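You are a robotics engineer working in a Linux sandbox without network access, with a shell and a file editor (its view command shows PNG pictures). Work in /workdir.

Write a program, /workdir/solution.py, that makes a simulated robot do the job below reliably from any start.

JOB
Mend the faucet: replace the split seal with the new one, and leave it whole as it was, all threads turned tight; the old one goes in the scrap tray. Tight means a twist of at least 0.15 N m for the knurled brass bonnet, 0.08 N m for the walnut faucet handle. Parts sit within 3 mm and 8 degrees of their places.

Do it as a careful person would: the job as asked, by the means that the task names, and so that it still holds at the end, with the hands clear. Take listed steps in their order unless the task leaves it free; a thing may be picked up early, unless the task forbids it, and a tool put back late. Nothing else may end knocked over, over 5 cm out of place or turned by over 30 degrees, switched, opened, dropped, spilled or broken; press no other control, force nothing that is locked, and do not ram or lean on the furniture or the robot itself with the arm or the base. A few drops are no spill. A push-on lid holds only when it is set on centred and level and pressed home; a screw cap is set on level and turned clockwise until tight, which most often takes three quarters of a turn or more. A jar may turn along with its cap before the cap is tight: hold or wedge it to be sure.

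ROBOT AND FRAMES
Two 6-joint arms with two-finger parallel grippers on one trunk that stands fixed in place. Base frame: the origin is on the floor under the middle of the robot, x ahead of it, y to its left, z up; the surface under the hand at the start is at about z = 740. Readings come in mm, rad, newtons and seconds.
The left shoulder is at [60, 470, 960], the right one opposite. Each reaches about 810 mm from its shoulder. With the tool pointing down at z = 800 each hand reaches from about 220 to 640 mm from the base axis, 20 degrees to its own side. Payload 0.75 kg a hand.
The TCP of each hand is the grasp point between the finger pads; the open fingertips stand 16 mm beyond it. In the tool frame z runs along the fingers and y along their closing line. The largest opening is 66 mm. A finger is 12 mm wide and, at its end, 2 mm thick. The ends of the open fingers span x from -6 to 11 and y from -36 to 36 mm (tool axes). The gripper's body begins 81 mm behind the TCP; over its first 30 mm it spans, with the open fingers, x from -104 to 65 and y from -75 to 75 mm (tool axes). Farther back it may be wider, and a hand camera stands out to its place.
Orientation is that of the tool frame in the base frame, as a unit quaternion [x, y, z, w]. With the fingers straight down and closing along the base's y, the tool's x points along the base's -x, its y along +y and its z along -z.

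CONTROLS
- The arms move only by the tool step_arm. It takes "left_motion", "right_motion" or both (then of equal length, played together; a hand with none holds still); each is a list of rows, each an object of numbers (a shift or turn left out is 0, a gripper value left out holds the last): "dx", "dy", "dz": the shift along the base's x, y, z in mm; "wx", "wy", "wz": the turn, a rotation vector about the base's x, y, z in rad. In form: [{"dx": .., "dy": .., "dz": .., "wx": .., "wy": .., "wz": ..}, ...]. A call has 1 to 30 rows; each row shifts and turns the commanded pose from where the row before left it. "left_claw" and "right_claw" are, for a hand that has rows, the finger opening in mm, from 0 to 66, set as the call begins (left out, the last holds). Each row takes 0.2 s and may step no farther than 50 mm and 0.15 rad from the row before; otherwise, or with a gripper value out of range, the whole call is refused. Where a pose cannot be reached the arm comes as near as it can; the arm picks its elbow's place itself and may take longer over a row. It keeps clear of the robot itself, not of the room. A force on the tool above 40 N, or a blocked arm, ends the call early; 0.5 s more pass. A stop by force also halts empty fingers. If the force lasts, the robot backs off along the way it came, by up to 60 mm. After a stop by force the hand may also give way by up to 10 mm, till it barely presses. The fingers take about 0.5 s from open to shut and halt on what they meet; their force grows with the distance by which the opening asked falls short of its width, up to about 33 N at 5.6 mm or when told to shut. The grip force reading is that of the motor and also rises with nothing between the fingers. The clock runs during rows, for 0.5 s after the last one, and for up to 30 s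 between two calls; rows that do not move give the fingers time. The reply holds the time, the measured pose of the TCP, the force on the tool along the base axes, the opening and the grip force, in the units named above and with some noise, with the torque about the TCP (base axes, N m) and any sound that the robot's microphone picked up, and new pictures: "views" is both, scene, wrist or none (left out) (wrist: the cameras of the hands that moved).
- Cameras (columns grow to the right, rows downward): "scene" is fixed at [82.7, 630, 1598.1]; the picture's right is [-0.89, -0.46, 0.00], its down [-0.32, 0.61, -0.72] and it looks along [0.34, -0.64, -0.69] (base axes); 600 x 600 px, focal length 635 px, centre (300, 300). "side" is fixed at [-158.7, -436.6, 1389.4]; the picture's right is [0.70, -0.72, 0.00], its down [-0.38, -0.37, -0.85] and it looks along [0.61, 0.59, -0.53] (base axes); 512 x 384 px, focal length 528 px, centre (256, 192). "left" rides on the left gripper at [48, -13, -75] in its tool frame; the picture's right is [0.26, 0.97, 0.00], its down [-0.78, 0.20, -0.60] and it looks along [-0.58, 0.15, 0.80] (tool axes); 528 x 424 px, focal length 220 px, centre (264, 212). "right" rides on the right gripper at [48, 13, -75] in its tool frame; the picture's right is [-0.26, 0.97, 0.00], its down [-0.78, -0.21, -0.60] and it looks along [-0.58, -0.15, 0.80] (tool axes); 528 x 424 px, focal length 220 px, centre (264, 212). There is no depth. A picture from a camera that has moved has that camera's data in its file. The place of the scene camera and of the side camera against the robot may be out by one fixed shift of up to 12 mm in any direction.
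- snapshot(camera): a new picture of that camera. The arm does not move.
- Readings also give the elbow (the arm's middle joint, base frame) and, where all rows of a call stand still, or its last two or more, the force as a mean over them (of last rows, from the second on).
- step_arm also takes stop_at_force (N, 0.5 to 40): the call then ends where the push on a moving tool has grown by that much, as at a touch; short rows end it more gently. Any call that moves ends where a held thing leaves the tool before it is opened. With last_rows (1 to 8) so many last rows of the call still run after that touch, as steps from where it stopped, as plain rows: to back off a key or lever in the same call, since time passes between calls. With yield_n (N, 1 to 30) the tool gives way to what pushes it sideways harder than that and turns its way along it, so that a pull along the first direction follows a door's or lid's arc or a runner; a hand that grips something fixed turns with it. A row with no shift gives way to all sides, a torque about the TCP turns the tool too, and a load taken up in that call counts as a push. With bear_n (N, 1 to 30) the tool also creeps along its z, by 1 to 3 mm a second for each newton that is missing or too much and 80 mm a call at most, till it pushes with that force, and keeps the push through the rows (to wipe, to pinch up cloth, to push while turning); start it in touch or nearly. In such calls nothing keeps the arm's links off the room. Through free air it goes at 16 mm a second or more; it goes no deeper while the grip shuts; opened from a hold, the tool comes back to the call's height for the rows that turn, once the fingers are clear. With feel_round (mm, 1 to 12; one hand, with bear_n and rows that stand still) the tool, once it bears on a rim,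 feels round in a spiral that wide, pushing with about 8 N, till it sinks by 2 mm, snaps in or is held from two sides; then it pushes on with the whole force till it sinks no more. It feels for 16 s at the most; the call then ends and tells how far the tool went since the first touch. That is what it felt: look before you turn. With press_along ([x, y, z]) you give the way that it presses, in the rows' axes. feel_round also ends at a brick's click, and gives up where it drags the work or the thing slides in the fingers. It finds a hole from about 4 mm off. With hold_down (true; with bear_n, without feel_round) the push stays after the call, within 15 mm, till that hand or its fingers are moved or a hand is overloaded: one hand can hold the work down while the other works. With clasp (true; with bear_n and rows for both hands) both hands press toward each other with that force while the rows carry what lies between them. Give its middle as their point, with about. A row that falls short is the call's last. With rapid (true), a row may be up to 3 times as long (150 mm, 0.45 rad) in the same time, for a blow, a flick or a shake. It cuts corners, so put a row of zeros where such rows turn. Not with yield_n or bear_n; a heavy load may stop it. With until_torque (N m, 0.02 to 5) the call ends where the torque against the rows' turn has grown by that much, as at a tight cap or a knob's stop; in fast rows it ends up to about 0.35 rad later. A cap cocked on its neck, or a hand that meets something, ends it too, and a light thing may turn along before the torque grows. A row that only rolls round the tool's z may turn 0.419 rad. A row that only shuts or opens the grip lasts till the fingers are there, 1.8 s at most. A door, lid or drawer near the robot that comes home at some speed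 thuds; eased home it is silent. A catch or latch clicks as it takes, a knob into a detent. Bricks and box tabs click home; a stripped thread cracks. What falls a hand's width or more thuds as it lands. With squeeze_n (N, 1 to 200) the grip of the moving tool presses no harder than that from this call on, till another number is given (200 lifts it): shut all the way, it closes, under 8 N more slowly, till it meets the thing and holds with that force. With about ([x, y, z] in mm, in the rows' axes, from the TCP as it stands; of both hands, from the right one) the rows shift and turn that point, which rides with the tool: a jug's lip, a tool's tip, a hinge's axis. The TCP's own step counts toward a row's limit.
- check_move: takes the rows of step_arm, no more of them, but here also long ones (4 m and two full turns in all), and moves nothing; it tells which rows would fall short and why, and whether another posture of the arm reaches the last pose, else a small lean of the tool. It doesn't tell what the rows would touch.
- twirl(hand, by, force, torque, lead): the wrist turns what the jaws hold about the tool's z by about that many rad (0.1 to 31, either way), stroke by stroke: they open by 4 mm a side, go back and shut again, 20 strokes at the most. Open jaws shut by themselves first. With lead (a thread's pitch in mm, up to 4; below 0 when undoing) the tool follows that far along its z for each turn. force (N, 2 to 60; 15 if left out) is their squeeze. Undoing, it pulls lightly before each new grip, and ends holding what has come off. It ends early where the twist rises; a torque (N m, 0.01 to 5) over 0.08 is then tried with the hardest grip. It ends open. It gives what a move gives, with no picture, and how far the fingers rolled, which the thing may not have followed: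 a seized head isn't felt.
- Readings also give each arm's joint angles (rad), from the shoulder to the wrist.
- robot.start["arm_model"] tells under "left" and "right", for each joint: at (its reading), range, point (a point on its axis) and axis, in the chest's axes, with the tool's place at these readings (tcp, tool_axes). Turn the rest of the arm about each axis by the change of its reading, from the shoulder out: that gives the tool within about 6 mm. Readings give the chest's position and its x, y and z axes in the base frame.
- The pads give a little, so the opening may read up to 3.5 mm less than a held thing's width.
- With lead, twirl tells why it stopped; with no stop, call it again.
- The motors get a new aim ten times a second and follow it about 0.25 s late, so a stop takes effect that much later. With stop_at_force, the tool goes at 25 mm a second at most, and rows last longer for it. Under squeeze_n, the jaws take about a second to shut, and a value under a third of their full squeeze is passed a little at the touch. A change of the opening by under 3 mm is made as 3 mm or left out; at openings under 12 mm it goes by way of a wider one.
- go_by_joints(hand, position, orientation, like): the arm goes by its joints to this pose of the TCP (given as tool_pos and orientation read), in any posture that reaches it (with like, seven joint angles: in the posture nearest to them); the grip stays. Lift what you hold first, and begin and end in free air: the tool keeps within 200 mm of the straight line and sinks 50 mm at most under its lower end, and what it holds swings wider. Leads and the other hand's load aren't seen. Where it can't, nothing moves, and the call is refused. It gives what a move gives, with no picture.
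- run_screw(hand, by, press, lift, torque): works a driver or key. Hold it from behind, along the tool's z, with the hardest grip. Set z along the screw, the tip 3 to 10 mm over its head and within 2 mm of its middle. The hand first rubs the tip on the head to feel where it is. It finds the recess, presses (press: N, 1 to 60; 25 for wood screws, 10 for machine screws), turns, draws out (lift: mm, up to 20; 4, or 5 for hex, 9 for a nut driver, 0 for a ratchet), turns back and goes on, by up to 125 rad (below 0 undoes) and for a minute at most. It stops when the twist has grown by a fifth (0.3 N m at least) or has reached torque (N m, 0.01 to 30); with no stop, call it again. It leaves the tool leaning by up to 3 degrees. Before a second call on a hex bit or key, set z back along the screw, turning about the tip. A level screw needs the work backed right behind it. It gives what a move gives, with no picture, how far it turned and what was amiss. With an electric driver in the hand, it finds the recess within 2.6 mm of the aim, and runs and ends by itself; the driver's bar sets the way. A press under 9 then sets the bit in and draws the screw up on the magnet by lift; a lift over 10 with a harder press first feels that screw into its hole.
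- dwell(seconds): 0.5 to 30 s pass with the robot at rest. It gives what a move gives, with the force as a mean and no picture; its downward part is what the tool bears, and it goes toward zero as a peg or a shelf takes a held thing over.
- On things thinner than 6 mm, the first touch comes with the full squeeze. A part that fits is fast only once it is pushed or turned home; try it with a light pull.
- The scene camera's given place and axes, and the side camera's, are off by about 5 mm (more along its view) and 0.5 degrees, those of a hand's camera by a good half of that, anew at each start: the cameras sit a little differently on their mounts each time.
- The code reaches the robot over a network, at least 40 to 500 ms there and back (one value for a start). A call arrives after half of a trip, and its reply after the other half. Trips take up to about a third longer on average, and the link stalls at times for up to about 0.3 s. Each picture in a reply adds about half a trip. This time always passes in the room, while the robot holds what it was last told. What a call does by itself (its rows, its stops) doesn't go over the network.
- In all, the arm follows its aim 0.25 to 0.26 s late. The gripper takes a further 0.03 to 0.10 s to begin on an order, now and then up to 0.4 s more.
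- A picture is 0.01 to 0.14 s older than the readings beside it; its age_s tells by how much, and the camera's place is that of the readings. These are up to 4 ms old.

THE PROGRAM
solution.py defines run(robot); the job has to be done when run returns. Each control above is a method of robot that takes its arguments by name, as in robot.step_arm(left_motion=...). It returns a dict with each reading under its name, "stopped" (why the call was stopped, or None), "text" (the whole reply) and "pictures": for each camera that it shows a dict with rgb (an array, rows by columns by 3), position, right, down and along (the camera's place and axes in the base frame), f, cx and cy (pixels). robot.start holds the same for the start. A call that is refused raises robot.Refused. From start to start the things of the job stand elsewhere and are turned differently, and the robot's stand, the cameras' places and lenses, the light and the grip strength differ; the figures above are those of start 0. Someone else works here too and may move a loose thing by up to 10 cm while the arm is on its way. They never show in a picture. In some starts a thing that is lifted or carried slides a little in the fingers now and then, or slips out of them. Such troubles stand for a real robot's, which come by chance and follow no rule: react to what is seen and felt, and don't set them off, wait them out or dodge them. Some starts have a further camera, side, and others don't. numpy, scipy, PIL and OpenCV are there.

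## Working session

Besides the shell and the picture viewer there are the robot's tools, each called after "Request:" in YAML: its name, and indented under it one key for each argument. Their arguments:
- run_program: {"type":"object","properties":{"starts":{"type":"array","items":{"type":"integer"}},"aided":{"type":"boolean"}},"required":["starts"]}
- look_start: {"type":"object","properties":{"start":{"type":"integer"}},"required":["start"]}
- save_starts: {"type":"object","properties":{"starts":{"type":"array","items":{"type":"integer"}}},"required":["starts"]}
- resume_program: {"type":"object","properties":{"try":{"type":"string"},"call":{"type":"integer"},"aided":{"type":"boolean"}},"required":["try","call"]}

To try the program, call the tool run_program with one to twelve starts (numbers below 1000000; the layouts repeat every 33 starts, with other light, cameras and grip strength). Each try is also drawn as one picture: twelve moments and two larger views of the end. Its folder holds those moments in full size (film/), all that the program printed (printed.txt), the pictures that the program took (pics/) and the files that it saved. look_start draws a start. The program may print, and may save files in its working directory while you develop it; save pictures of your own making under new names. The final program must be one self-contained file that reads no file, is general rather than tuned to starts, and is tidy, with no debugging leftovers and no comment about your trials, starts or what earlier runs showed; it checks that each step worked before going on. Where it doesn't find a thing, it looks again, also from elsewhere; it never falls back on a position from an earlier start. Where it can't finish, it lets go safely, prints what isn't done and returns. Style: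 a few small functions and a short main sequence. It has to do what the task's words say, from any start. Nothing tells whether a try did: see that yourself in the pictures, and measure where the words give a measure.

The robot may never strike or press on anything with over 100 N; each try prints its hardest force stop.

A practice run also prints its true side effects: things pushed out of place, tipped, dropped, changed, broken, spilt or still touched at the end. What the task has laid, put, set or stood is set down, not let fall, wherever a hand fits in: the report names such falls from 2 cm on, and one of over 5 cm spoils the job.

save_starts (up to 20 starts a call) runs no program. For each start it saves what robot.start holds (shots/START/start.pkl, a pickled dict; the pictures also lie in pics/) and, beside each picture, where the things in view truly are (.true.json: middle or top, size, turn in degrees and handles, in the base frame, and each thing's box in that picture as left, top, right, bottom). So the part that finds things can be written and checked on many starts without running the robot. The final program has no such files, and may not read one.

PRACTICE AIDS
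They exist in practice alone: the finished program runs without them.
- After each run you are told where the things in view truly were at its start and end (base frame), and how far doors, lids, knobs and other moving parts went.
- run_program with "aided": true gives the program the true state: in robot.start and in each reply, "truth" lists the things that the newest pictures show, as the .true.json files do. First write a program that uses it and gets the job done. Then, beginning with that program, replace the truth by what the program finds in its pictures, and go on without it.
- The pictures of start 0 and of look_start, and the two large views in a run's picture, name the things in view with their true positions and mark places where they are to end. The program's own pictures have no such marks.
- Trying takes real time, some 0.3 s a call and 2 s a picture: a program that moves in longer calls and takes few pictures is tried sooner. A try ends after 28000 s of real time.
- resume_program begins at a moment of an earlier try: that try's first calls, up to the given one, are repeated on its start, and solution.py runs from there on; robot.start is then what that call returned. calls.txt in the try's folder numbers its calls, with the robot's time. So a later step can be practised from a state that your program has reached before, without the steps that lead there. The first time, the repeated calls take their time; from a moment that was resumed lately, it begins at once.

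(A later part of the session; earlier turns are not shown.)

View /workdir/runs/039_start124/film.png

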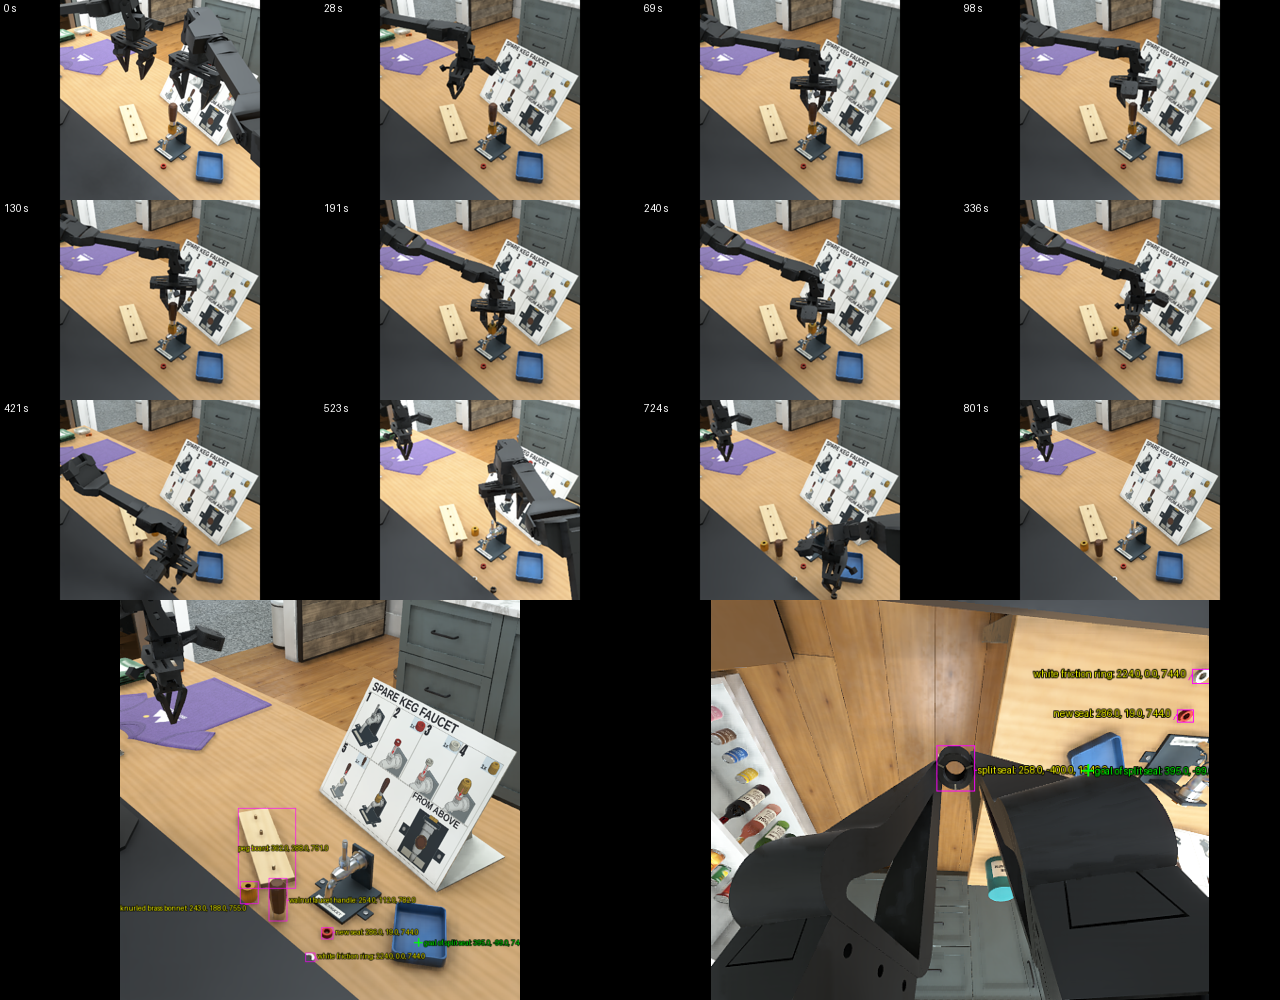

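View /workdir/runs/039_start125/film.png

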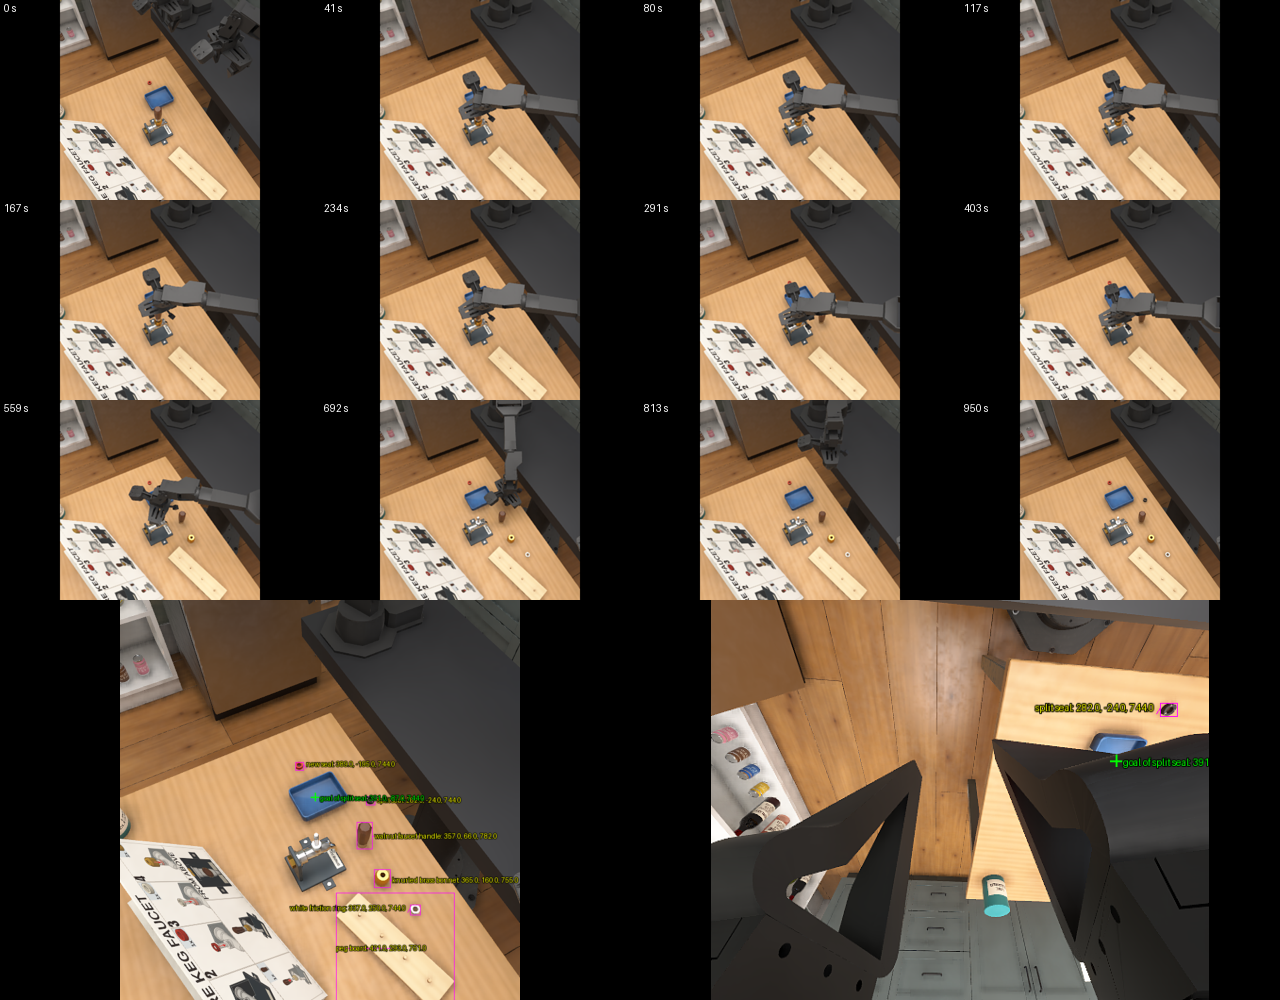

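```bash
cd /workdir && cat build.sh && wc -l src/* && ls runs/039_start124 && ls runs/039_start124/pics | wc -l
```

```text
#!/bin/bash
# ./build.sh [extra.py] : dev build ; ./build.sh final : clean build
cd /workdir
if [ "$1" = final ]; then cat src/*.py | grep -v '#D$' > solution.py; else cat src/*.py $1 dev/debug.py > solution.py; fi
python3 -c "import ast;ast.parse(open('solution.py').read())"; wc -l solution.py
  108 src/10_geometry.py
   65 src/15_parts.py
   76 src/20_edges.py
   97 src/25_seeing.py
  196 src/30_arm.py
  182 src/40_faucet.py
  265 src/50_table.py
  429 src/60_handling.py
  132 src/70_main.py
 1550 total
calls.txt
film
film.png
pics
printed.txt
solution.py
204
```

```bash
cd /workdir && cat src/10_geometry.py src/15_parts.py src/20_edges.py src/25_seeing.py
```

```text
"""Mend the faucet: take off handle, bonnet and friction ring, change the seal, build it up again.

Lengths are in mm and angles in rad. Places are given in the faucet's frame: the origin lies on the
table under the stem, x points from the spout to the upright, z is up. A pose of a hand is
(x, y, z, yaw, tilt): yaw counts from the direction away from the shoulder, and tilt swings the
fingertips forward about their closing line, which so stays level.
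"""
import copy
import functools
from itertools import product

import cv2
import numpy as np
from scipy import ndimage
from scipy.optimize import least_squares
from scipy.spatial import cKDTree
from scipy.spatial.transform import Rotation

norm = np.linalg.norm
DOWN = np.diag([-1.0, 1.0, -1.0])
TIP = 16.0  # the fingertips stand this far beyond the TCP


class Trouble(Exception):
    """A step did not work."""


# ---------------------------------------------------------------- geometry

def turn(vector):
    return cv2.Rodrigues(np.array(vector, float))[0]


def frame(rotation, origin):
    T = np.eye(4)
    T[:3, :3], T[:3, 3] = rotation, origin
    return T


def shifted(six):
    return frame(turn(six[3:6]), six[:3])


def inverse(T):
    return frame(T[:3, :3].T, -T[:3, :3].T @ T[:3, 3])


def carry(T, points):
    return np.asarray(points, float) @ T[:3, :3].T + T[:3, 3]


def difference(A, B):
    """Shift and rotation vector that lead from frame A to frame B."""
    return np.r_[B[:3, 3] - A[:3, 3], Rotation.from_matrix(B[:3, :3] @ A[:3, :3].T).as_rotvec()]


def squared_up(axes):
    u, _, v = np.linalg.svd(np.transpose(axes))
    return u @ v


def unit(vectors):
    return vectors / (norm(vectors, axis=-1, keepdims=True) + 1e-9)


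def circle(count):
    angles = (np.arange(count) + 0.5) * 2 * np.pi / count
    return np.stack([np.cos(angles), np.sin(angles), 0 * angles], 1)


def grid(*axes):
    return np.stack(np.meshgrid(*axes, indexing="ij"), -1).astype(float)


class Chain:
    """Kinematics of one arm, as its readings tell them."""

    def __init__(self, start, hand):
        model = start["arm_model"][hand]
        used = [i for i, axis in enumerate(model["axis"]) if norm(axis) > 0.5]
        chest = np.array(start["chest position"], float)
        self.at = np.array(model["at"])[used]
        self.limits = np.array(model["range"])[used]
        self.points = np.array(model["point"])[used] + chest
        self.axes = unit(np.array(model["axis"])[used])
        self.home = frame(squared_up(model["tool_axes"]), model["tcp"] + chest)

    def forward(self, q, jacobian=False):
        R, t, axes, points = np.eye(3), np.zeros(3), [], []
        for axis, point, angle in zip(self.axes, self.points, q - self.at):
            axes.append(R @ axis)
            points.append(R @ point + t)
            R = R @ turn(axis * angle)
            t = points[-1] - R @ point
        T = frame(R, t) @ self.home
        if jacobian:
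            return T, np.c_[np.cross(axes, T[:3, 3] - points), axes].T
        return T

    def solve(self, T, q):
        """The joint angles near q that give the frame T; None where it is out of reach."""
        for _ in range(25):
            here, J = self.forward(q, True)
            step = np.linalg.lstsq(J, difference(here, T), rcond=None)[0]
            q = q + step * min(1.0, 0.4 / (np.abs(step).max() + 1e-12))
            if np.abs(step).max() < 1e-4:
                return q
        return None


# ---------------------------------------------------------------- the parts

class Part:
    """A round part: its outline as (radius, height), its colour against the table, its height on the faucet,
    the height at which it meets the stem, where and how hard the fingers take it, the twist that makes it
    tight, how its axis slopes when it lies, and from how much of a lean it comes to stand by itself."""

    def __init__(self, name, profile, colour, seat, entry, level,
                 force=200, torque=0.0, sides=24, slope=0.0, lean=0.55):
        self.name, self.colour, self.sides, self.slope, self.lean = name, colour, sides, slope, lean
        self.radius, self.height = np.max(profile, 0)
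        self.profile = [(0, profile[0][1])] + profile + [(0, self.height)]
        self.seat, self.entry, self.level, self.force, self.torque = seat, entry, level, force, torque
        self.pinch = np.array((0.5, 0, 4) if torque else (3.5, 0, 13))
        self.opening = 2 * self.radius + 18

    def point(self, tilt, lean=0.0, lower=0):
        """The middle of the part's foot in the tool's frame, when it is taken with this tilt and leans so far."""
        foot = turn([0, -lean, 0])[:, 2] * (self.level - lower) + [0, 0, 4 * abs(np.sin(tilt))]
        return self.pinch + turn([0, tilt, 0]) @ foot

    def middle(self, T):
        return carry(T, [0, 0, self.height / 2])

    def depth(self, lean):
        """How far the leaning part reaches below the middle of its foot."""
        corners = self.profile + [(self.profile[1][0], 0)]
        return max(radius * abs(np.sin(lean)) - z * np.cos(lean) for radius, z in corners)

    def rests(self, place):
        """The frames in which the part may come to rest on a place: standing, lying any way round, or on its head."""
        lying = [(k * np.pi / 4, np.pi / 2 - self.slope) for k in range(8)]
        return [frame(turn([0, 0, yaw]), place)
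                @ shifted([-np.sin(lean) * self.height / 2, 0, self.depth(lean), 0, lean, 0])
                for yaw, lean in [(0, 0)] + lying + [(0, np.pi)] * bool(self.torque)]

    def spread(self, aside, up, lean=0.0):
        """How far a fit may shift and turn the part."""
        return np.array([aside, aside, up, lean, lean, 0.3 * (self.sides < 24)])

    def fills(self, width):
        return 2 * self.radius - 8 < width < 2 * self.radius + 3


def washer(height):
    return [(5.4, 0), (9.7, 0), (9.7, height), (5.4, height)]


# Colours are (middle, spread) of lightness, red over green and green over blue, less those of the table.
WALNUT = (-0.9, 0.1, 0.0), (0.42, 0.1, 0.17)
BRASS = (-0.3, 0.08, 0.5), (0.7, 0.2, 0.25)
WHITE = (0.0, -0.22, -0.3), (0.55, 0.11, 0.15)
BLACK = (-1.2, -0.15, -0.24), (0.5, 0.15, 0.2)
RED = (-0.6, 0.55, -0.12), (0.7, 0.25, 0.25)
BLUE = (-0.5, -0.6, -0.7), (0.6, 0.25, 0.3)

STEM_TOP, PITCH, THREAD = 142.0, 1.6, 4.8
HANDLE = Part("handle", [(11.8, 16), (15.8, 50), (15.5, 78.3), (11.3, 84)], WALNUT, 126, STEM_TOP, 70,
              torque=0.08, sides=8, slope=0.09, lean=0.1)
BONNET = Part("bonnet", [(11, 0), (15.6, 0), (15.6, 23), (12.8, 31), (5.4, 31)], BRASS, 90, 119, 19, torque=0.15)
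RING = Part("friction ring", washer(8), WHITE, 109, STEM_TOP, 5.8, 20)
OLD_SEAL = Part("split seal", washer(9), BLACK, 100, STEM_TOP, 5.3, 8)
NEW_SEAL = Part("new seal", washer(9), RED, 100, STEM_TOP, 4.7, 8)


# ---------------------------------------------------------------- pictures and edges

class View:
    """A picture of a hand's camera, with the joint angles at which it was taken."""

    def __init__(self, picture, q, width):
        self.rgb = picture["rgb"]
        self.focal, self.centre = picture["f"], np.array([picture["cx"], picture["cy"]]) - 0.5
        self.q, self.width, self.pose, self.marks = q, width, np.eye(4), None

    def project(self, points, pose=None):
        pose = self.pose if pose is None else pose
        seen = (points - pose[:3, 3]) @ pose[:3, :3]
        return self.centre + self.focal * seen[..., :2] / np.maximum(seen[..., 2:], 1.0)


def sample(image, pixels, outside=np.nan):
    flat = pixels.reshape(-1, pixels.shape[-2], 2).astype(np.float32)
    values = cv2.remap(np.float32(image), flat[..., 0], flat[..., 1], cv2.INTER_LINEAR, borderValue=[outside] * 4)
    return values.reshape(pixels.shape[:-1] + image.shape[2:])


def line(a, b, bright, count):
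    """Edge samples from a to b: rows of (point, direction, way to the bright side)."""
    a, b = np.array(a, float), np.array(b, float)
    share = 0.05 + 0.9 * (np.arange(count)[:, None] + 0.5) / count
    return np.stack(np.broadcast_arrays(a + share * (b - a), unit(b - a), np.array(bright, float)), 1)


def rim(centre, radius, count, outward=1):
    """Edge samples round a level circle."""
    c = circle(count)
    return np.stack([centre + radius * c, c[:, [1, 0, 2]] * [-1, 1, 0], outward * c], 1)


def find_edges(view, image, edges, reach, pose=None):
    """Search across each edge for the step in brightness. Gives its pixel, normal and height."""
    at = view.project(edges[:, 0], pose)
    along = unit(view.project(edges[:, 0] + 0.1 * edges[:, 1], pose) - at)
    normal = along[:, ::-1] * [1, -1]
    normal *= np.sign(((view.project(edges[:, 0] + 0.1 * edges[:, 2], pose) - at) * normal).sum(1))[:, None]
    steps = np.arange(-reach - 1.5, reach + 1.6, 0.25)
    across = at[:, None] + normal[:, None] * steps[:, None]
    profile = np.mean([sample(image, across + side * along[:, None]) for side in (-0.8, 0, 0.8)], 0)
    rise, steps = profile[:, 6:] - profile[:, :-6], steps[3:-3]
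    rise[~np.isfinite(rise).all(1)] = 0
    best = (rise * np.exp(-0.5 * (steps / reach / 1.3) ** 2)).argmax(1)
    height = rise[np.arange(len(best)), best]
    weight = np.clip(rise - 0.5 * height[:, None], 0, None) * (np.abs(steps - steps[best, None]) < 1.6)
    offset = (weight * steps).sum(1) / (weight.sum(1) + 1e-6)
    return at + normal * offset[:, None], normal, height


def mark(view, image, edges, reach, least, pose=None):
    """The edges that show in the picture, as (model points, pixels, normals)."""
    pixels, normals, heights = find_edges(view, image, edges, reach, pose)
    shown = heights > least
    return edges[shown, 0], pixels[shown], normals[shown]


def misfit(view, marks, pose):
    points, pixels, normals = marks
    return ((view.project(points, pose) - pixels) * normals).sum(1)


def robust_fit(residuals, spread, start=None, scale=0.3):
    """Least squares that shrugs off stray edges, with each unknown held near 0 by its spread."""
    spread = np.array(spread, float)

    def terms(x):
        r = residuals(x * spread)
        return np.r_[np.sign(r) * scale * np.sqrt(np.log1p((r / scale) ** 2)), x]
    first = np.zeros(len(spread)) if start is None else start / spread
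    return least_squares(terms, first, max_nfev=30, xtol=1e-4, ftol=1e-5).x * spread


# ---------------------------------------------------------------- seeing the parts

WOOD = (5.1, 0.25, 0.4)


@functools.lru_cache(10)
def tones(view):
    """The picture as (lightness, red over green, green over blue), each measured against the table's wood."""
    logs = np.log(cv2.GaussianBlur(np.float32(view.rgb), (0, 0), 0.7) + 12)
    image = logs @ np.float32([[1 / 3, 1, 0], [1 / 3, -1, 1], [1 / 3, 0, -1]])
    seen = image[::4, ::4].reshape(-1, 3)
    seen = seen[(np.abs(seen - WOOD) < (0.7, 0.2, 0.22)).all(1)]
    return image - np.float32(np.median(seen, 0) if len(seen) > 200 else WOOD)


def is_wood(t):
    return (np.abs(t[..., 0]) < 0.45) & (np.abs(t[..., 1] - 0.02) < 0.08) & (np.abs(t[..., 2]) < 0.12)


@functools.lru_cache(10)
def slopes(view):
    return [cv2.Sobel(tones(view) * np.float32([1, 1.5, 1.5]), -1, *order, scale=1 / 8) for order in ((1, 0), (0, 1))]


@functools.lru_cache(10)
def likeness(view, colour):
    middle, spread = np.float32(colour)
    return np.exp(-0.5 * (((tones(view) - middle) / spread) ** 2).sum(-1) ** 2 / 2)


def outline(part, T, view):
    """What shows of a part at T: its edges and its faces as (points, ways) in its own frame, and the faces' areas."""
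    a = np.array([circle(part.sides) * radius + [0, 0, z] for radius, z in part.profile])
    b = np.roll(a, -1, 1)
    normals = np.cross(b[1:] - a[:-1], a[1:] - b[:-1])
    areas = (unit(carry(inverse(T), view.pose[:3, 3]) - a[:-1]) * normals).sum(-1)
    facing, sharp = areas > 0, (unit(normals[1:]) * unit(normals[:-1])).sum(-1) < 0.97
    creases, flanks = (facing[1:] != facing[:-1]) | facing[1:] & sharp, facing != np.roll(facing, 1, 1)
    ends = zip(np.r_[a[1:-1][creases], a[:-1][flanks]], np.r_[b[1:-1][creases], a[1:][flanks]])
    edges = np.concatenate([line(p, q, p, int(norm(q - p) / 3) + 1) for p, q in ends])
    facing[[0, -1]] = False
    middles = (a[1:] + a[:-1] + b[1:] + b[:-1]) / 4
    return (edges[:, 0], edges[:, 1]), (middles[facing], unit(b - a)[1:][facing]), areas[facing]


def placed(points, turns, feet):
    return points @ turns.transpose(0, 2, 1) + feet[:, None]


def steps(view, points, ways, turns, feet):
    """How clearly, from 0 to 1, the picture has a step across these ways at these points, in each of many frames."""
    at, ahead = [view.project(placed(p, turns, feet)) for p in (points, points + ways)]
    along, (right, down) = unit(ahead - at), slopes(view)
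    step = norm(sample(right, at, 0) * along[..., 1:] - sample(down, at, 0) * along[..., :1], axis=-1)
    return step / (step + 0.07)


def plainness(view, part, T):
    """How free of steps the faces of a part at T are. A knurl that runs the wrong way spoils it."""
    _, faces, areas = outline(part, T, view)
    return 1 - steps(view, *faces, T[None, :3, :3], T[None, :3, 3])[0] @ areas / areas.sum()


def fit_part(views, part, guess, spread, rounds=8):
    """Shift and turn a part about its gripped middle till its edges and colour match the pictures.

    The spread says how far it may be from the guess, along and about the guess's axes.
    Gives a score from 0 to 1 and the part's frame.
    """
    pivot, spread, random = np.array([0, 0, part.level]), np.array(spread, float), np.random.default_rng(0)
    best, T = np.zeros(6), guess
    for size in 1.2 * 0.6 ** np.arange(rounds):
        trials = np.r_[[best], best + size * random.standard_normal((int(300 + 1500 * size), 6))]
        turns = guess[:3, :3] @ Rotation.from_euler("XYZ", (trials * spread)[:, 3:]).as_matrix()
        feet, scores = carry(guess, pivot + (trials * spread)[:, :3]) - turns @ pivot, 0
        for view in views:
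            edges, faces, _ = outline(part, T, view)
            colour = sample(likeness(view, part.colour), view.project(placed(faces[0], turns, feet)), 0)
            scores += steps(view, *edges, turns, feet).mean(1) * np.sqrt(colour.mean(1)) / len(views)
        i = (scores * (1 - 0.01 * (trials ** 2 * (spread > 0)).sum(1))).argmax()
        best, T = trials[i], frame(turns[i], feet[i])
    return scores[i], T


def fit_resting(views, part, guesses, along):
    """The best fit of a part that may shift and turn, on what it rests on, from one of several frames.

    A lying part may be so far from them along its axis.
    """
    fits = []
    for guess in guesses:
        up = np.abs(guess[2, :3])
        score, T = fit_part(views, part, guess, np.r_[(1 - up) * (4, 4, along), 0.3 * up])
        fits.append((score * (1 + 0.1 * T[2, 2]) * sum(plainness(view, part, T) for view in views), score, T))
    return max(fits, key=lambda fit: fit[0])[1:]
```

```bash
cd /workdir && cat src/30_arm.py src/40_faucet.py
```

```text
# ---------------------------------------------------------------- an arm

# Errors of the readings: base shift and turn, offsets of joints 2 to 6, camera shift and turn, edge bias.
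ERROR_SPREAD = np.r_[40, 40, 20, 0.006, 0.006, 0.05, 0.012, 0.012, 0.06, 0.04, 0.07, 4, 4, 5, [0.005] * 3, 0.15]
# How far the command has to lead each joint to move it backward or forward, against weight and friction.
LEAD = np.array([[-1, -31, -14, -2.5, -4, -4], [1, -6, -3, 2.5, 5, 4]]) * 1e-3
RUN_UP = np.array([-8, -42, -24, 17, 34, -20]) * 1e-3  # the joints begin an exact approach this far from its end
FINGERTIPS = np.array([3.5, 0, TIP])
UP = np.array([0, 0, 1.0, 0, 0])


class Arm:
    """One arm with its camera. It takes a point of its tool to true poses, allowing for reading errors
    and joint friction. That point is the foot of the part that it holds or is about to take."""

    def __init__(self, robot, hand):
        self.robot, self.hand, self.side = robot, hand, 1 if hand == "left" else -1
        self.chain = Chain(robot.start, hand)
        self.base = frame(np.eye(3), [0, 0, -740.0])
        self.errors, self.trim = np.zeros(len(ERROR_SPREAD)), np.zeros(6)
        self.read(robot.start)
        self.mount = inverse(self.chain.forward(self.q)) @ self.stated(robot.start["pictures"][hand])
        self.aim = self.aim_for(self.q, 0.5)
        self.point, self.held, self.upright = FINGERTIPS, None, 0.0
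        self.plate_views, self.finger_view = [], None

    @staticmethod
    def stated(picture):
        return frame(squared_up([picture["right"], picture["down"], picture["along"]]), picture["position"])

    def read(self, reply):
        turned = Rotation.from_quat(reply[self.hand + "_orientation"]).as_matrix()
        guess = np.delete(reply[self.hand + "_joint angles"], 2)
        q = self.chain.solve(frame(turned, reply[self.hand + "_tool_pos"]), guess)
        self.q, self.stopped = guess if q is None else q, reply.get("stopped")
        self.width, self.twist = reply[self.hand + "_width"], -turned[:, 2] @ reply[self.hand + "_wrist_torque"]
        self.push = reply[self.hand + "_ft_force"][2]
        self.reply = reply #D

    def tool(self, q, errors=None):
        """Where the tool truly is at the readings q."""
        e = self.errors if errors is None else errors
        return shifted(e[:6]) @ self.base @ self.chain.forward(q + np.r_[0, e[6:11]])

    def camera_mount(self, errors=None):
        e = self.errors if errors is None else errors
        return frame(self.mount[:3, :3] @ turn(e[14:17]), self.mount[:3, 3] + e[11:14])

    def shoulder(self):
        return carry(shifted(self.errors[:6]) @ self.base, self.chain.points[1])

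    def bearing(self, place):
        way = place[:2] - self.shoulder()[:2]
        return np.arctan2(way[1], way[0])

    def pose(self, q=None):
        T = self.tool(self.q if q is None else q)
        place = carry(T, self.point)
        R = turn([0, 0, -self.bearing(place)]) @ T[:3, :3]
        return np.r_[place, np.arctan2(-R[0, 1], R[1, 1]), np.arctan2(-R[2, 0], -R[2, 2])]

    def frame_of(self, pose, point):
        """The tool's frame that puts the given point of the tool at the pose."""
        R = turn([0, 0, self.bearing(pose) + pose[3]]) @ turn([0, -pose[4], 0]) @ DOWN
        return frame(R, pose[:3] - R @ point)

    def joints(self, pose, point, near=None):
        """The readings that go with a pose; None where the arm would be stretched or at a stop."""
        offsets = np.r_[0, self.errors[6:11]]
        T = inverse(shifted(self.errors[:6]) @ self.base) @ self.frame_of(np.array(pose, float), point)
        if near is None:
            way = T[:2, 3] - self.chain.points[0, :2]
            near = np.array([-self.side * np.arctan2(way[1], way[0]), 0.3, 1.5, 0, 1.2, self.side * pose[3]])
        q = self.chain.solve(T, near + offsets)
        if q is None:
            return None
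        q, (low, high) = q - offsets, self.chain.limits.T
        return q if q[2] > 0.5 and q[4] > 0.2 and (q > low + 0.08).all() and (q < high - 0.08).all() else None

    def reaches(self, pose, point=None, bend=0.0):
        q = self.joints(pose, self.point if point is None else point)
        return q is not None and q[2] > bend

    def aim_for(self, goal, way):
        """Make these joint angles the goal. Gives the command that takes the joints there from the way they come."""
        self.goal, self.way = goal, way
        return goal + LEAD[0] + way * (LEAD[1] - LEAD[0]) + self.trim

    def order(self, control, **arguments):
        """Give an order and read the reply. A stop is trouble, unless it was asked for."""
        try:
            self.read(control(**arguments))
        except self.robot.Refused as refusal:
            raise Trouble("the %s arm refused an order (%s)" % (self.hand, refusal))
        if self.stopped:
            note('STOP', self.stopped, self.pose(), self.width, '|', self.reply['text'][:260].replace('\n', ' ')) #D
            self.aim = self.aim_for(self.q, 0.5)
            if "until_torque" not in arguments:
                raise Trouble("the %s arm was stopped (%s)" % (self.hand, self.stopped))

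    def play(self, aims, **options):
        """Command a series of joint angles as rows."""
        frames = [self.chain.forward(aim) for aim in [self.aim] + aims]
        rows = []
        for a, b in zip(frames, frames[1:]):
            step = difference(a, b)
            count = int(max(norm(step[:3]) / 48, norm(step[3:]) / 0.145)) + 1
            rows += [dict(zip(("dx", "dy", "dz", "wx", "wy", "wz"), (step / count).tolist()))] * count
        self.aim = aims[-1]
        for first in range(0, len(rows), 30):
            self.order(self.robot.step_arm, **{self.hand + "_motion": rows[first:first + 30]}, **options)
            if self.stopped:
                break

    def swing(self, aim):
        """Command joint angles directly, which is more exact than rows are."""
        T = self.chain.forward(aim)
        try:
            self.order(self.robot.go_by_joints, hand=self.hand, like=np.insert(aim, 2, 0).tolist(),
                       position=T[:3, 3].tolist(), orientation=Rotation.from_matrix(T[:3, :3]).as_quat().tolist())
            self.aim = aim
        except Trouble:
            note('SWING REFUSED', _tb.format_exc()[-300:]) #D
            if self.stopped:
                raise
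            self.play([aim] * 3)

    def solved(self, pose):
        goal = self.joints(pose, self.point)
        if goal is None:
            raise Trouble("the %s arm does not reach that far" % self.hand)
        return goal

    def jump(self, pose):
        self.swing(self.aim_for(self.solved(pose), 0.5))

    def move(self, *poses, **options):
        """Go straight from pose to pose. Gives by how much the last one was missed."""
        start, end, aims = self.pose(self.goal), self.solved(poses[-1]), []
        for pose in np.array(poses, float):
            count = int(max(norm((pose - start)[:3]) / 25, norm((pose - start)[3:]) / 0.13)) + 1
            for between in np.linspace(start, pose, count + 1)[1:]:
                goal = self.joints(between, self.point, self.goal)
                if goal is not None:
                    way = self.way + 5 * (goal - self.goal) / (LEAD[1] - LEAD[0])
                    aims.append(self.aim_for(goal, way.clip(0, 1)))
            start = pose
        self.play(aims + [self.aim_for(end, self.way)], **options)
        note('move', self.hand[0], pose, 'miss', pose[:3] - self.pose()[:3], 'way', self.way, 'dq', (end - self.q) * 1e3, 'Fz', self.push, 'tw', self.twist, 'w', self.width) #D
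        return pose[:3] - self.pose()[:3]

    def ease(self):
        """Let the arm stand where it is, pushing to no side."""
        self.play([self.aim_for(self.q, 0.5)])

    def approach(self, pose, across, up):
        """Come down to a pose, with every joint from the same side each time, till it is met that closely."""
        if self.move(pose + 9 * UP)[2] < -9 and self.push > 9:
            raise Trouble("something is in the way of the %s hand" % self.hand)
        goal = self.solved(pose)
        J = self.chain.forward(goal, True)[1]
        for _ in range(8):
            aim = self.aim_for(goal, 1.0 * (RUN_UP < 0))
            self.swing(aim + RUN_UP)
            self.swing(aim)
            _m = pose[:3] - self.pose()[:3] #D
            self.ease()
            miss = pose[:3] - self.pose()[:3]
            if norm(miss) > 15:
                raise Trouble("the %s hand does not get to its place" % self.hand)
            wanted = np.r_[0.6 * miss @ self.base[:3, :3], np.zeros(9)]
            step = np.linalg.lstsq(np.r_[J[:3], 80 * J[3:], 40 * np.eye(6)], wanted, rcond=None)[0]
            self.trim = np.clip(self.trim + step, -0.012, 0.012)
            note('approach', _ + 1, pose, 'first', _m, 'miss', miss, 'dq', (goal - self.q) * 1e3, 'trim', self.trim * 1e3, 't', _STATE['time']) #D
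            if norm(miss[:2]) < across and abs(miss[2]) < up:
                break

    def claw(self, opening, force=200):
        _p = self.pose() #D
        self.play([self.aim] * (2 if opening else 6), squeeze_n=force, **{self.hand + "_claw": float(opening)})
        note('claw', opening, force, 'w', self.width, self.reply[self.hand + '_grasp_force'], 'moved', (self.pose() - _p)[:3]) #D

    def work_with(self, T):
        """Take the foot of a part at the frame T as the tool's point, and note the tilt that stands it upright."""
        held = inverse(self.tool(self.q)) @ T
        self.point, self.upright = held[:3, 3] * [1, 0, 1], np.arctan2(*-held[[0, 2], 2])

    def look(self):
        picture = self.robot.snapshot(camera=self.hand)["pictures"][self.hand]
        q = self.chain.solve(self.stated(picture) @ inverse(self.mount), self.q)
        view = View(picture, self.q if q is None else q, self.width)
        view.pose = self.tool(view.q) @ self.camera_mount()
        keep(self, view) #D
        return view


# ---------------------------------------------------------------- finding the faucet, calibrating the arms

# Rods (from, to, radius) that cover the faucet: body, spout, bonnet, handle and the upright.
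FAUCET_RODS = [((45, 0, 78), (-28, 0, 78), 17), ((-25, 0, 75), (-48, 0, 30), 9), ((0, 0, 80), (0, 0, 122), 18),
               ((0, 0, 120), (0, 0, 200), 17), ((54, -12, 0), (54, -12, 90), 14), ((54, 12, 0), (54, 12, 90), 14)]


def on_plate(points, margin=0):
    """Which points lie over the faucet's foot plate or its two tabs."""
    x, y = points[..., 0], abs(points[..., 1])
    return (abs(x - 5) < 55 + margin) & (y < 45 + margin) | (abs(x) < 12 + margin) & (y < 67 + margin)


def on_marks(points, margin=0):
    """Which points lie over the plate's white label or its two bolts."""
    x, y = points[..., 0], abs(points[..., 1])
    return (abs(x + 39) < 8 + margin) & (y < 35 + margin) | (np.hypot(x, y - 57) < 4.5 + margin)


def behind_faucet(eye, points):
    rays = unit(points - eye)
    balls = np.concatenate([np.linspace([*a, radius], [*b, radius], 8) for a, b, radius in FAUCET_RODS])
    ways = balls[:, :3] - eye
    return ((ways ** 2).sum(1) - (rays @ ways.T) ** 2 < balls[:, 3] ** 2).any(-1)


def finger_edges(width):
    """The outline of both fingers near their tips, in the tool's frame."""
    edges = []
    for s in (-1, 1):
        y = s * (width / 2 + 0.07)
        edges += [line([7.0, y, TIP], [0.2, y, TIP], [0, -s / 2, 1], 8),
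                  line([-2.02, y + s * 0.18, 14], [-9.54, y + s * 2.21, -8], [-1, -s, 0], 16),
                  line([9.08, y + s * 3.13, 13], [13.38, y + s * 12.14, -8], [1, 0, 1], 16)]
    return np.concatenate(edges)


def plate_edges(eye):
    """The edges of the faucet's dark foot plate, its label and its bolts that show from this place."""
    edges = []

    def side(a, b, outward, count, top):
        z = 2.2 if np.dot(eye[:2] - a, outward) > 0 else top
        edges.append(line([*a, z], [*b, z], [*outward, 0], count))
    side((-50, -45), (-50, 45), (-1, 0), 30, 6.9)
    for s in (-1, 1):
        side((60, s * 24), (60, s * 45), (1, 0), 7, 6.9)
        side((-50, s * 45), (-16, s * 45), (0, s), 13, 6.9)
        side((16, s * 45), (60, s * 45), (0, s), 13, 6.9)
        side((-12, s * 67.1), (12, s * 67.1), (0, s), 8, 3.5)
        side((s * 12.2, 49), (s * 12.2, 67), (s, 0), 6, 3.5)
        side((s * 12.2, -49), (s * 12.2, -67), (s, 0), 6, 3.5)
        edges += [line([-47.5, s * 35.4, 8.8], [-30.6, s * 35.4, 8.8], [0, -s, 0], 6),
                  line([-39.05 + s * 8.43, -35.4, 8.8], [-39.05 + s * 8.43, 35.4, 8.8], [-s, 0, 0], 24),
                  rim([0, s * 56.95, 6.5], 4.4, 10, -1)]
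    edges = np.concatenate(edges)
    return edges[~behind_faucet(eye, edges[:, 0])]


def match_plate(view, low, high, angles):
    """Search a part of the table for the foot plate. Gives the score and the plate's frame."""
    places = grid(np.arange(low[0] - 80, high[0] + 81, 2), np.arange(low[1] - 80, high[1] + 81, 2), [6])[:, :, 0]
    image = sample(view.rgb, view.project(places), 130.0)
    around = grid(np.arange(-80, 81, 2), np.arange(-80, 81, 2), [0])[:, :, 0]
    best = (0.0, np.eye(4))
    for angle in angles:
        turned = around @ turn([0, 0, angle])
        x, y = turned[..., 0], turned[..., 1]
        pattern = np.where(on_plate(turned)[..., None], (75, 85, 90), (230, 180, 115)).astype(np.float32)
        pattern[on_marks(turned)] = 255
        mask = on_plate(turned, 10) & (x < 45) & ((abs(y) > 16) | (x < -52))
        score = cv2.matchTemplate(image, pattern, cv2.TM_CCOEFF_NORMED, mask=mask.astype(np.float32))
        score[~(np.abs(score) <= 1)] = 0
        i, j = np.unravel_index(score.argmax(), score.shape)
        if score[i, j] > best[0]:
            best = (score[i, j], frame(turn([0, 0, angle]), places[i + 40, j + 40] * [1, 1, 0]))
    return best


def fit_plate(view, pose, reaches=(5, 3, 2, 2)):
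    """Fit the camera's pose to the plate's edges and note them in the view. Gives the pose, or None."""
    red = np.float32(view.rgb[..., 0])
    for reach in reaches:
        marks = mark(view, red, plate_edges(pose[:3, 3]), reach, 35, pose)
        if len(marks[0]) < 80:
            return None
        step = robust_fit(lambda x: misfit(view, marks, shifted(x) @ pose), [10] * 3 + [0.1] * 3, scale=0.12 * reach)
        pose = shifted(step) @ pose
    agreed = np.abs(misfit(view, marks, pose)) < 0.5
    note('plate', agreed.sum(), len(agreed)) #D
    if agreed.sum() < 80 or agreed.mean() < 0.75:
        return None
    view.marks = tuple(m[agreed] for m in marks)
    return pose


def fit_fingers(arm, views):
    """The fingers stay put in the pictures, so the brightest of these shows their outline."""
    view = arm.finger_view = copy.copy(views[0])
    red = np.max([v.rgb[..., 0] for v in views], 0)
    errors = arm.errors.copy()

    def mount(shift):
        errors[11:14] = shift
        return arm.camera_mount(errors)
    shift = np.zeros(3)
    for reach in (16, 10, 6, 4, 2, 2):
        view.marks = mark(view, red, finger_edges(view.width), reach, 35, mount(shift))
        shift = robust_fit(lambda x: misfit(view, view.marks, mount(x)), ERROR_SPREAD[11:14], shift, 0.15 * reach)
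    agreed = np.abs(misfit(view, view.marks, mount(shift))) < 1
    note('fingers', shift, agreed.sum()) #D
    if agreed.sum() < 50:
        raise Trouble("the fingers do not show in the %s camera" % arm.hand)


def fit_errors(arm, scale=0.3):
    """Find the reading errors that explain all pictures of the plate and of the fingers."""
    def residuals(e):
        mount = arm.camera_mount(e)
        misfits = [misfit(v, v.marks, arm.tool(v.q, e) @ mount) for v in arm.plate_views]
        if arm.finger_view:
            misfits += [misfit(arm.finger_view, arm.finger_view.marks, mount)] * 2
        return np.concatenate(misfits) + e[17]
    for s in (10.0, scale):
        arm.errors = robust_fit(residuals, ERROR_SPREAD, arm.errors, s)
    note('errors', len(arm.plate_views), 'med', np.median(np.abs(residuals(arm.errors))), arm.errors[:3], arm.errors[3:11] * 57.3, arm.errors[11:14], arm.errors[14:17] * 57.3) #D


def learn_from(arm, view):
    """Add a picture to the arm's calibration, if it shows the plate."""
    pose = fit_plate(view, view.pose) if len(arm.plate_views) > 3 else None
    if pose is None:
        plate = match_plate(view, (-40, -40), (40, 40), np.radians([-8, -4, 0, 4, 8]))[1]
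        pose = fit_plate(view, inverse(plate) @ view.pose)
    if pose is not None:
        arm.plate_views.append(view)
        fit_errors(arm)
        view.pose = arm.tool(view.q) @ arm.camera_mount()
    return pose is not None


def find_faucet(left, right):
    """Look round with the left hand till the plate shows, and put both arms into the faucet's frame."""
    lookouts = [(280, 170, 304, 0.3, 0), (300, 60, 304, 0.8, 0.1), (300, 280, 304, 0.3, 0), (250, 120, 314, -0.4, 0)]
    for angles in (range(-12, 13, 4), range(0, 360, 6)):
        for pose in lookouts:
            left.move(pose)
            view = left.look()
            score, plate = match_plate(view, (230, -150), (620, 380), np.radians(angles))
            note('match', score, plate[:2, 3]) #D
            if score > 0.45 and fit_plate(view, inverse(plate) @ view.pose) is not None:
                for arm in (left, right):
                    arm.base = inverse(plate) @ arm.base
                left.plate_views.append(view)
                fit_errors(left)
                return view
    raise Trouble("the faucet is nowhere to be seen")


def calibrate(arm):
    """Look at the plate from several poses. Gives the pictures."""
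    out = unit(np.r_[-arm.shoulder()[:2], 0])
    across = np.array([-out[1], out[0], 0])
    least = max(0, norm(arm.shoulder()[:2]) - 600)
    views = []
    for back, aside, height, yaw, tilt in [(90, 0, 254, -0.9, 0), (70, -50, 254, 0.9, 0), (100, 60, 254, 1.8, 0),
                                           (90, 50, 244, 0, 0.3), (150, 50, 154, -0.3, 0), (150, -50, 154, 0.3, 0),
                                           (120, 0, 244, 0, -0.15)]:
        pose = np.r_[across * aside * arm.side - out * (back + least), yaw * arm.side, tilt] + [0, 0, height, 0, 0]
        if arm.reaches(pose):
            arm.move(pose)
            views.append(arm.look())
            learn_from(arm, views[-1])
    if len(arm.plate_views) < 3:
        raise Trouble("the %s camera sees too little of the faucet" % arm.hand)
    fit_fingers(arm, views)
    fit_errors(arm)
    for view in views:
        view.pose = arm.tool(view.q) @ arm.camera_mount()
    return views
```

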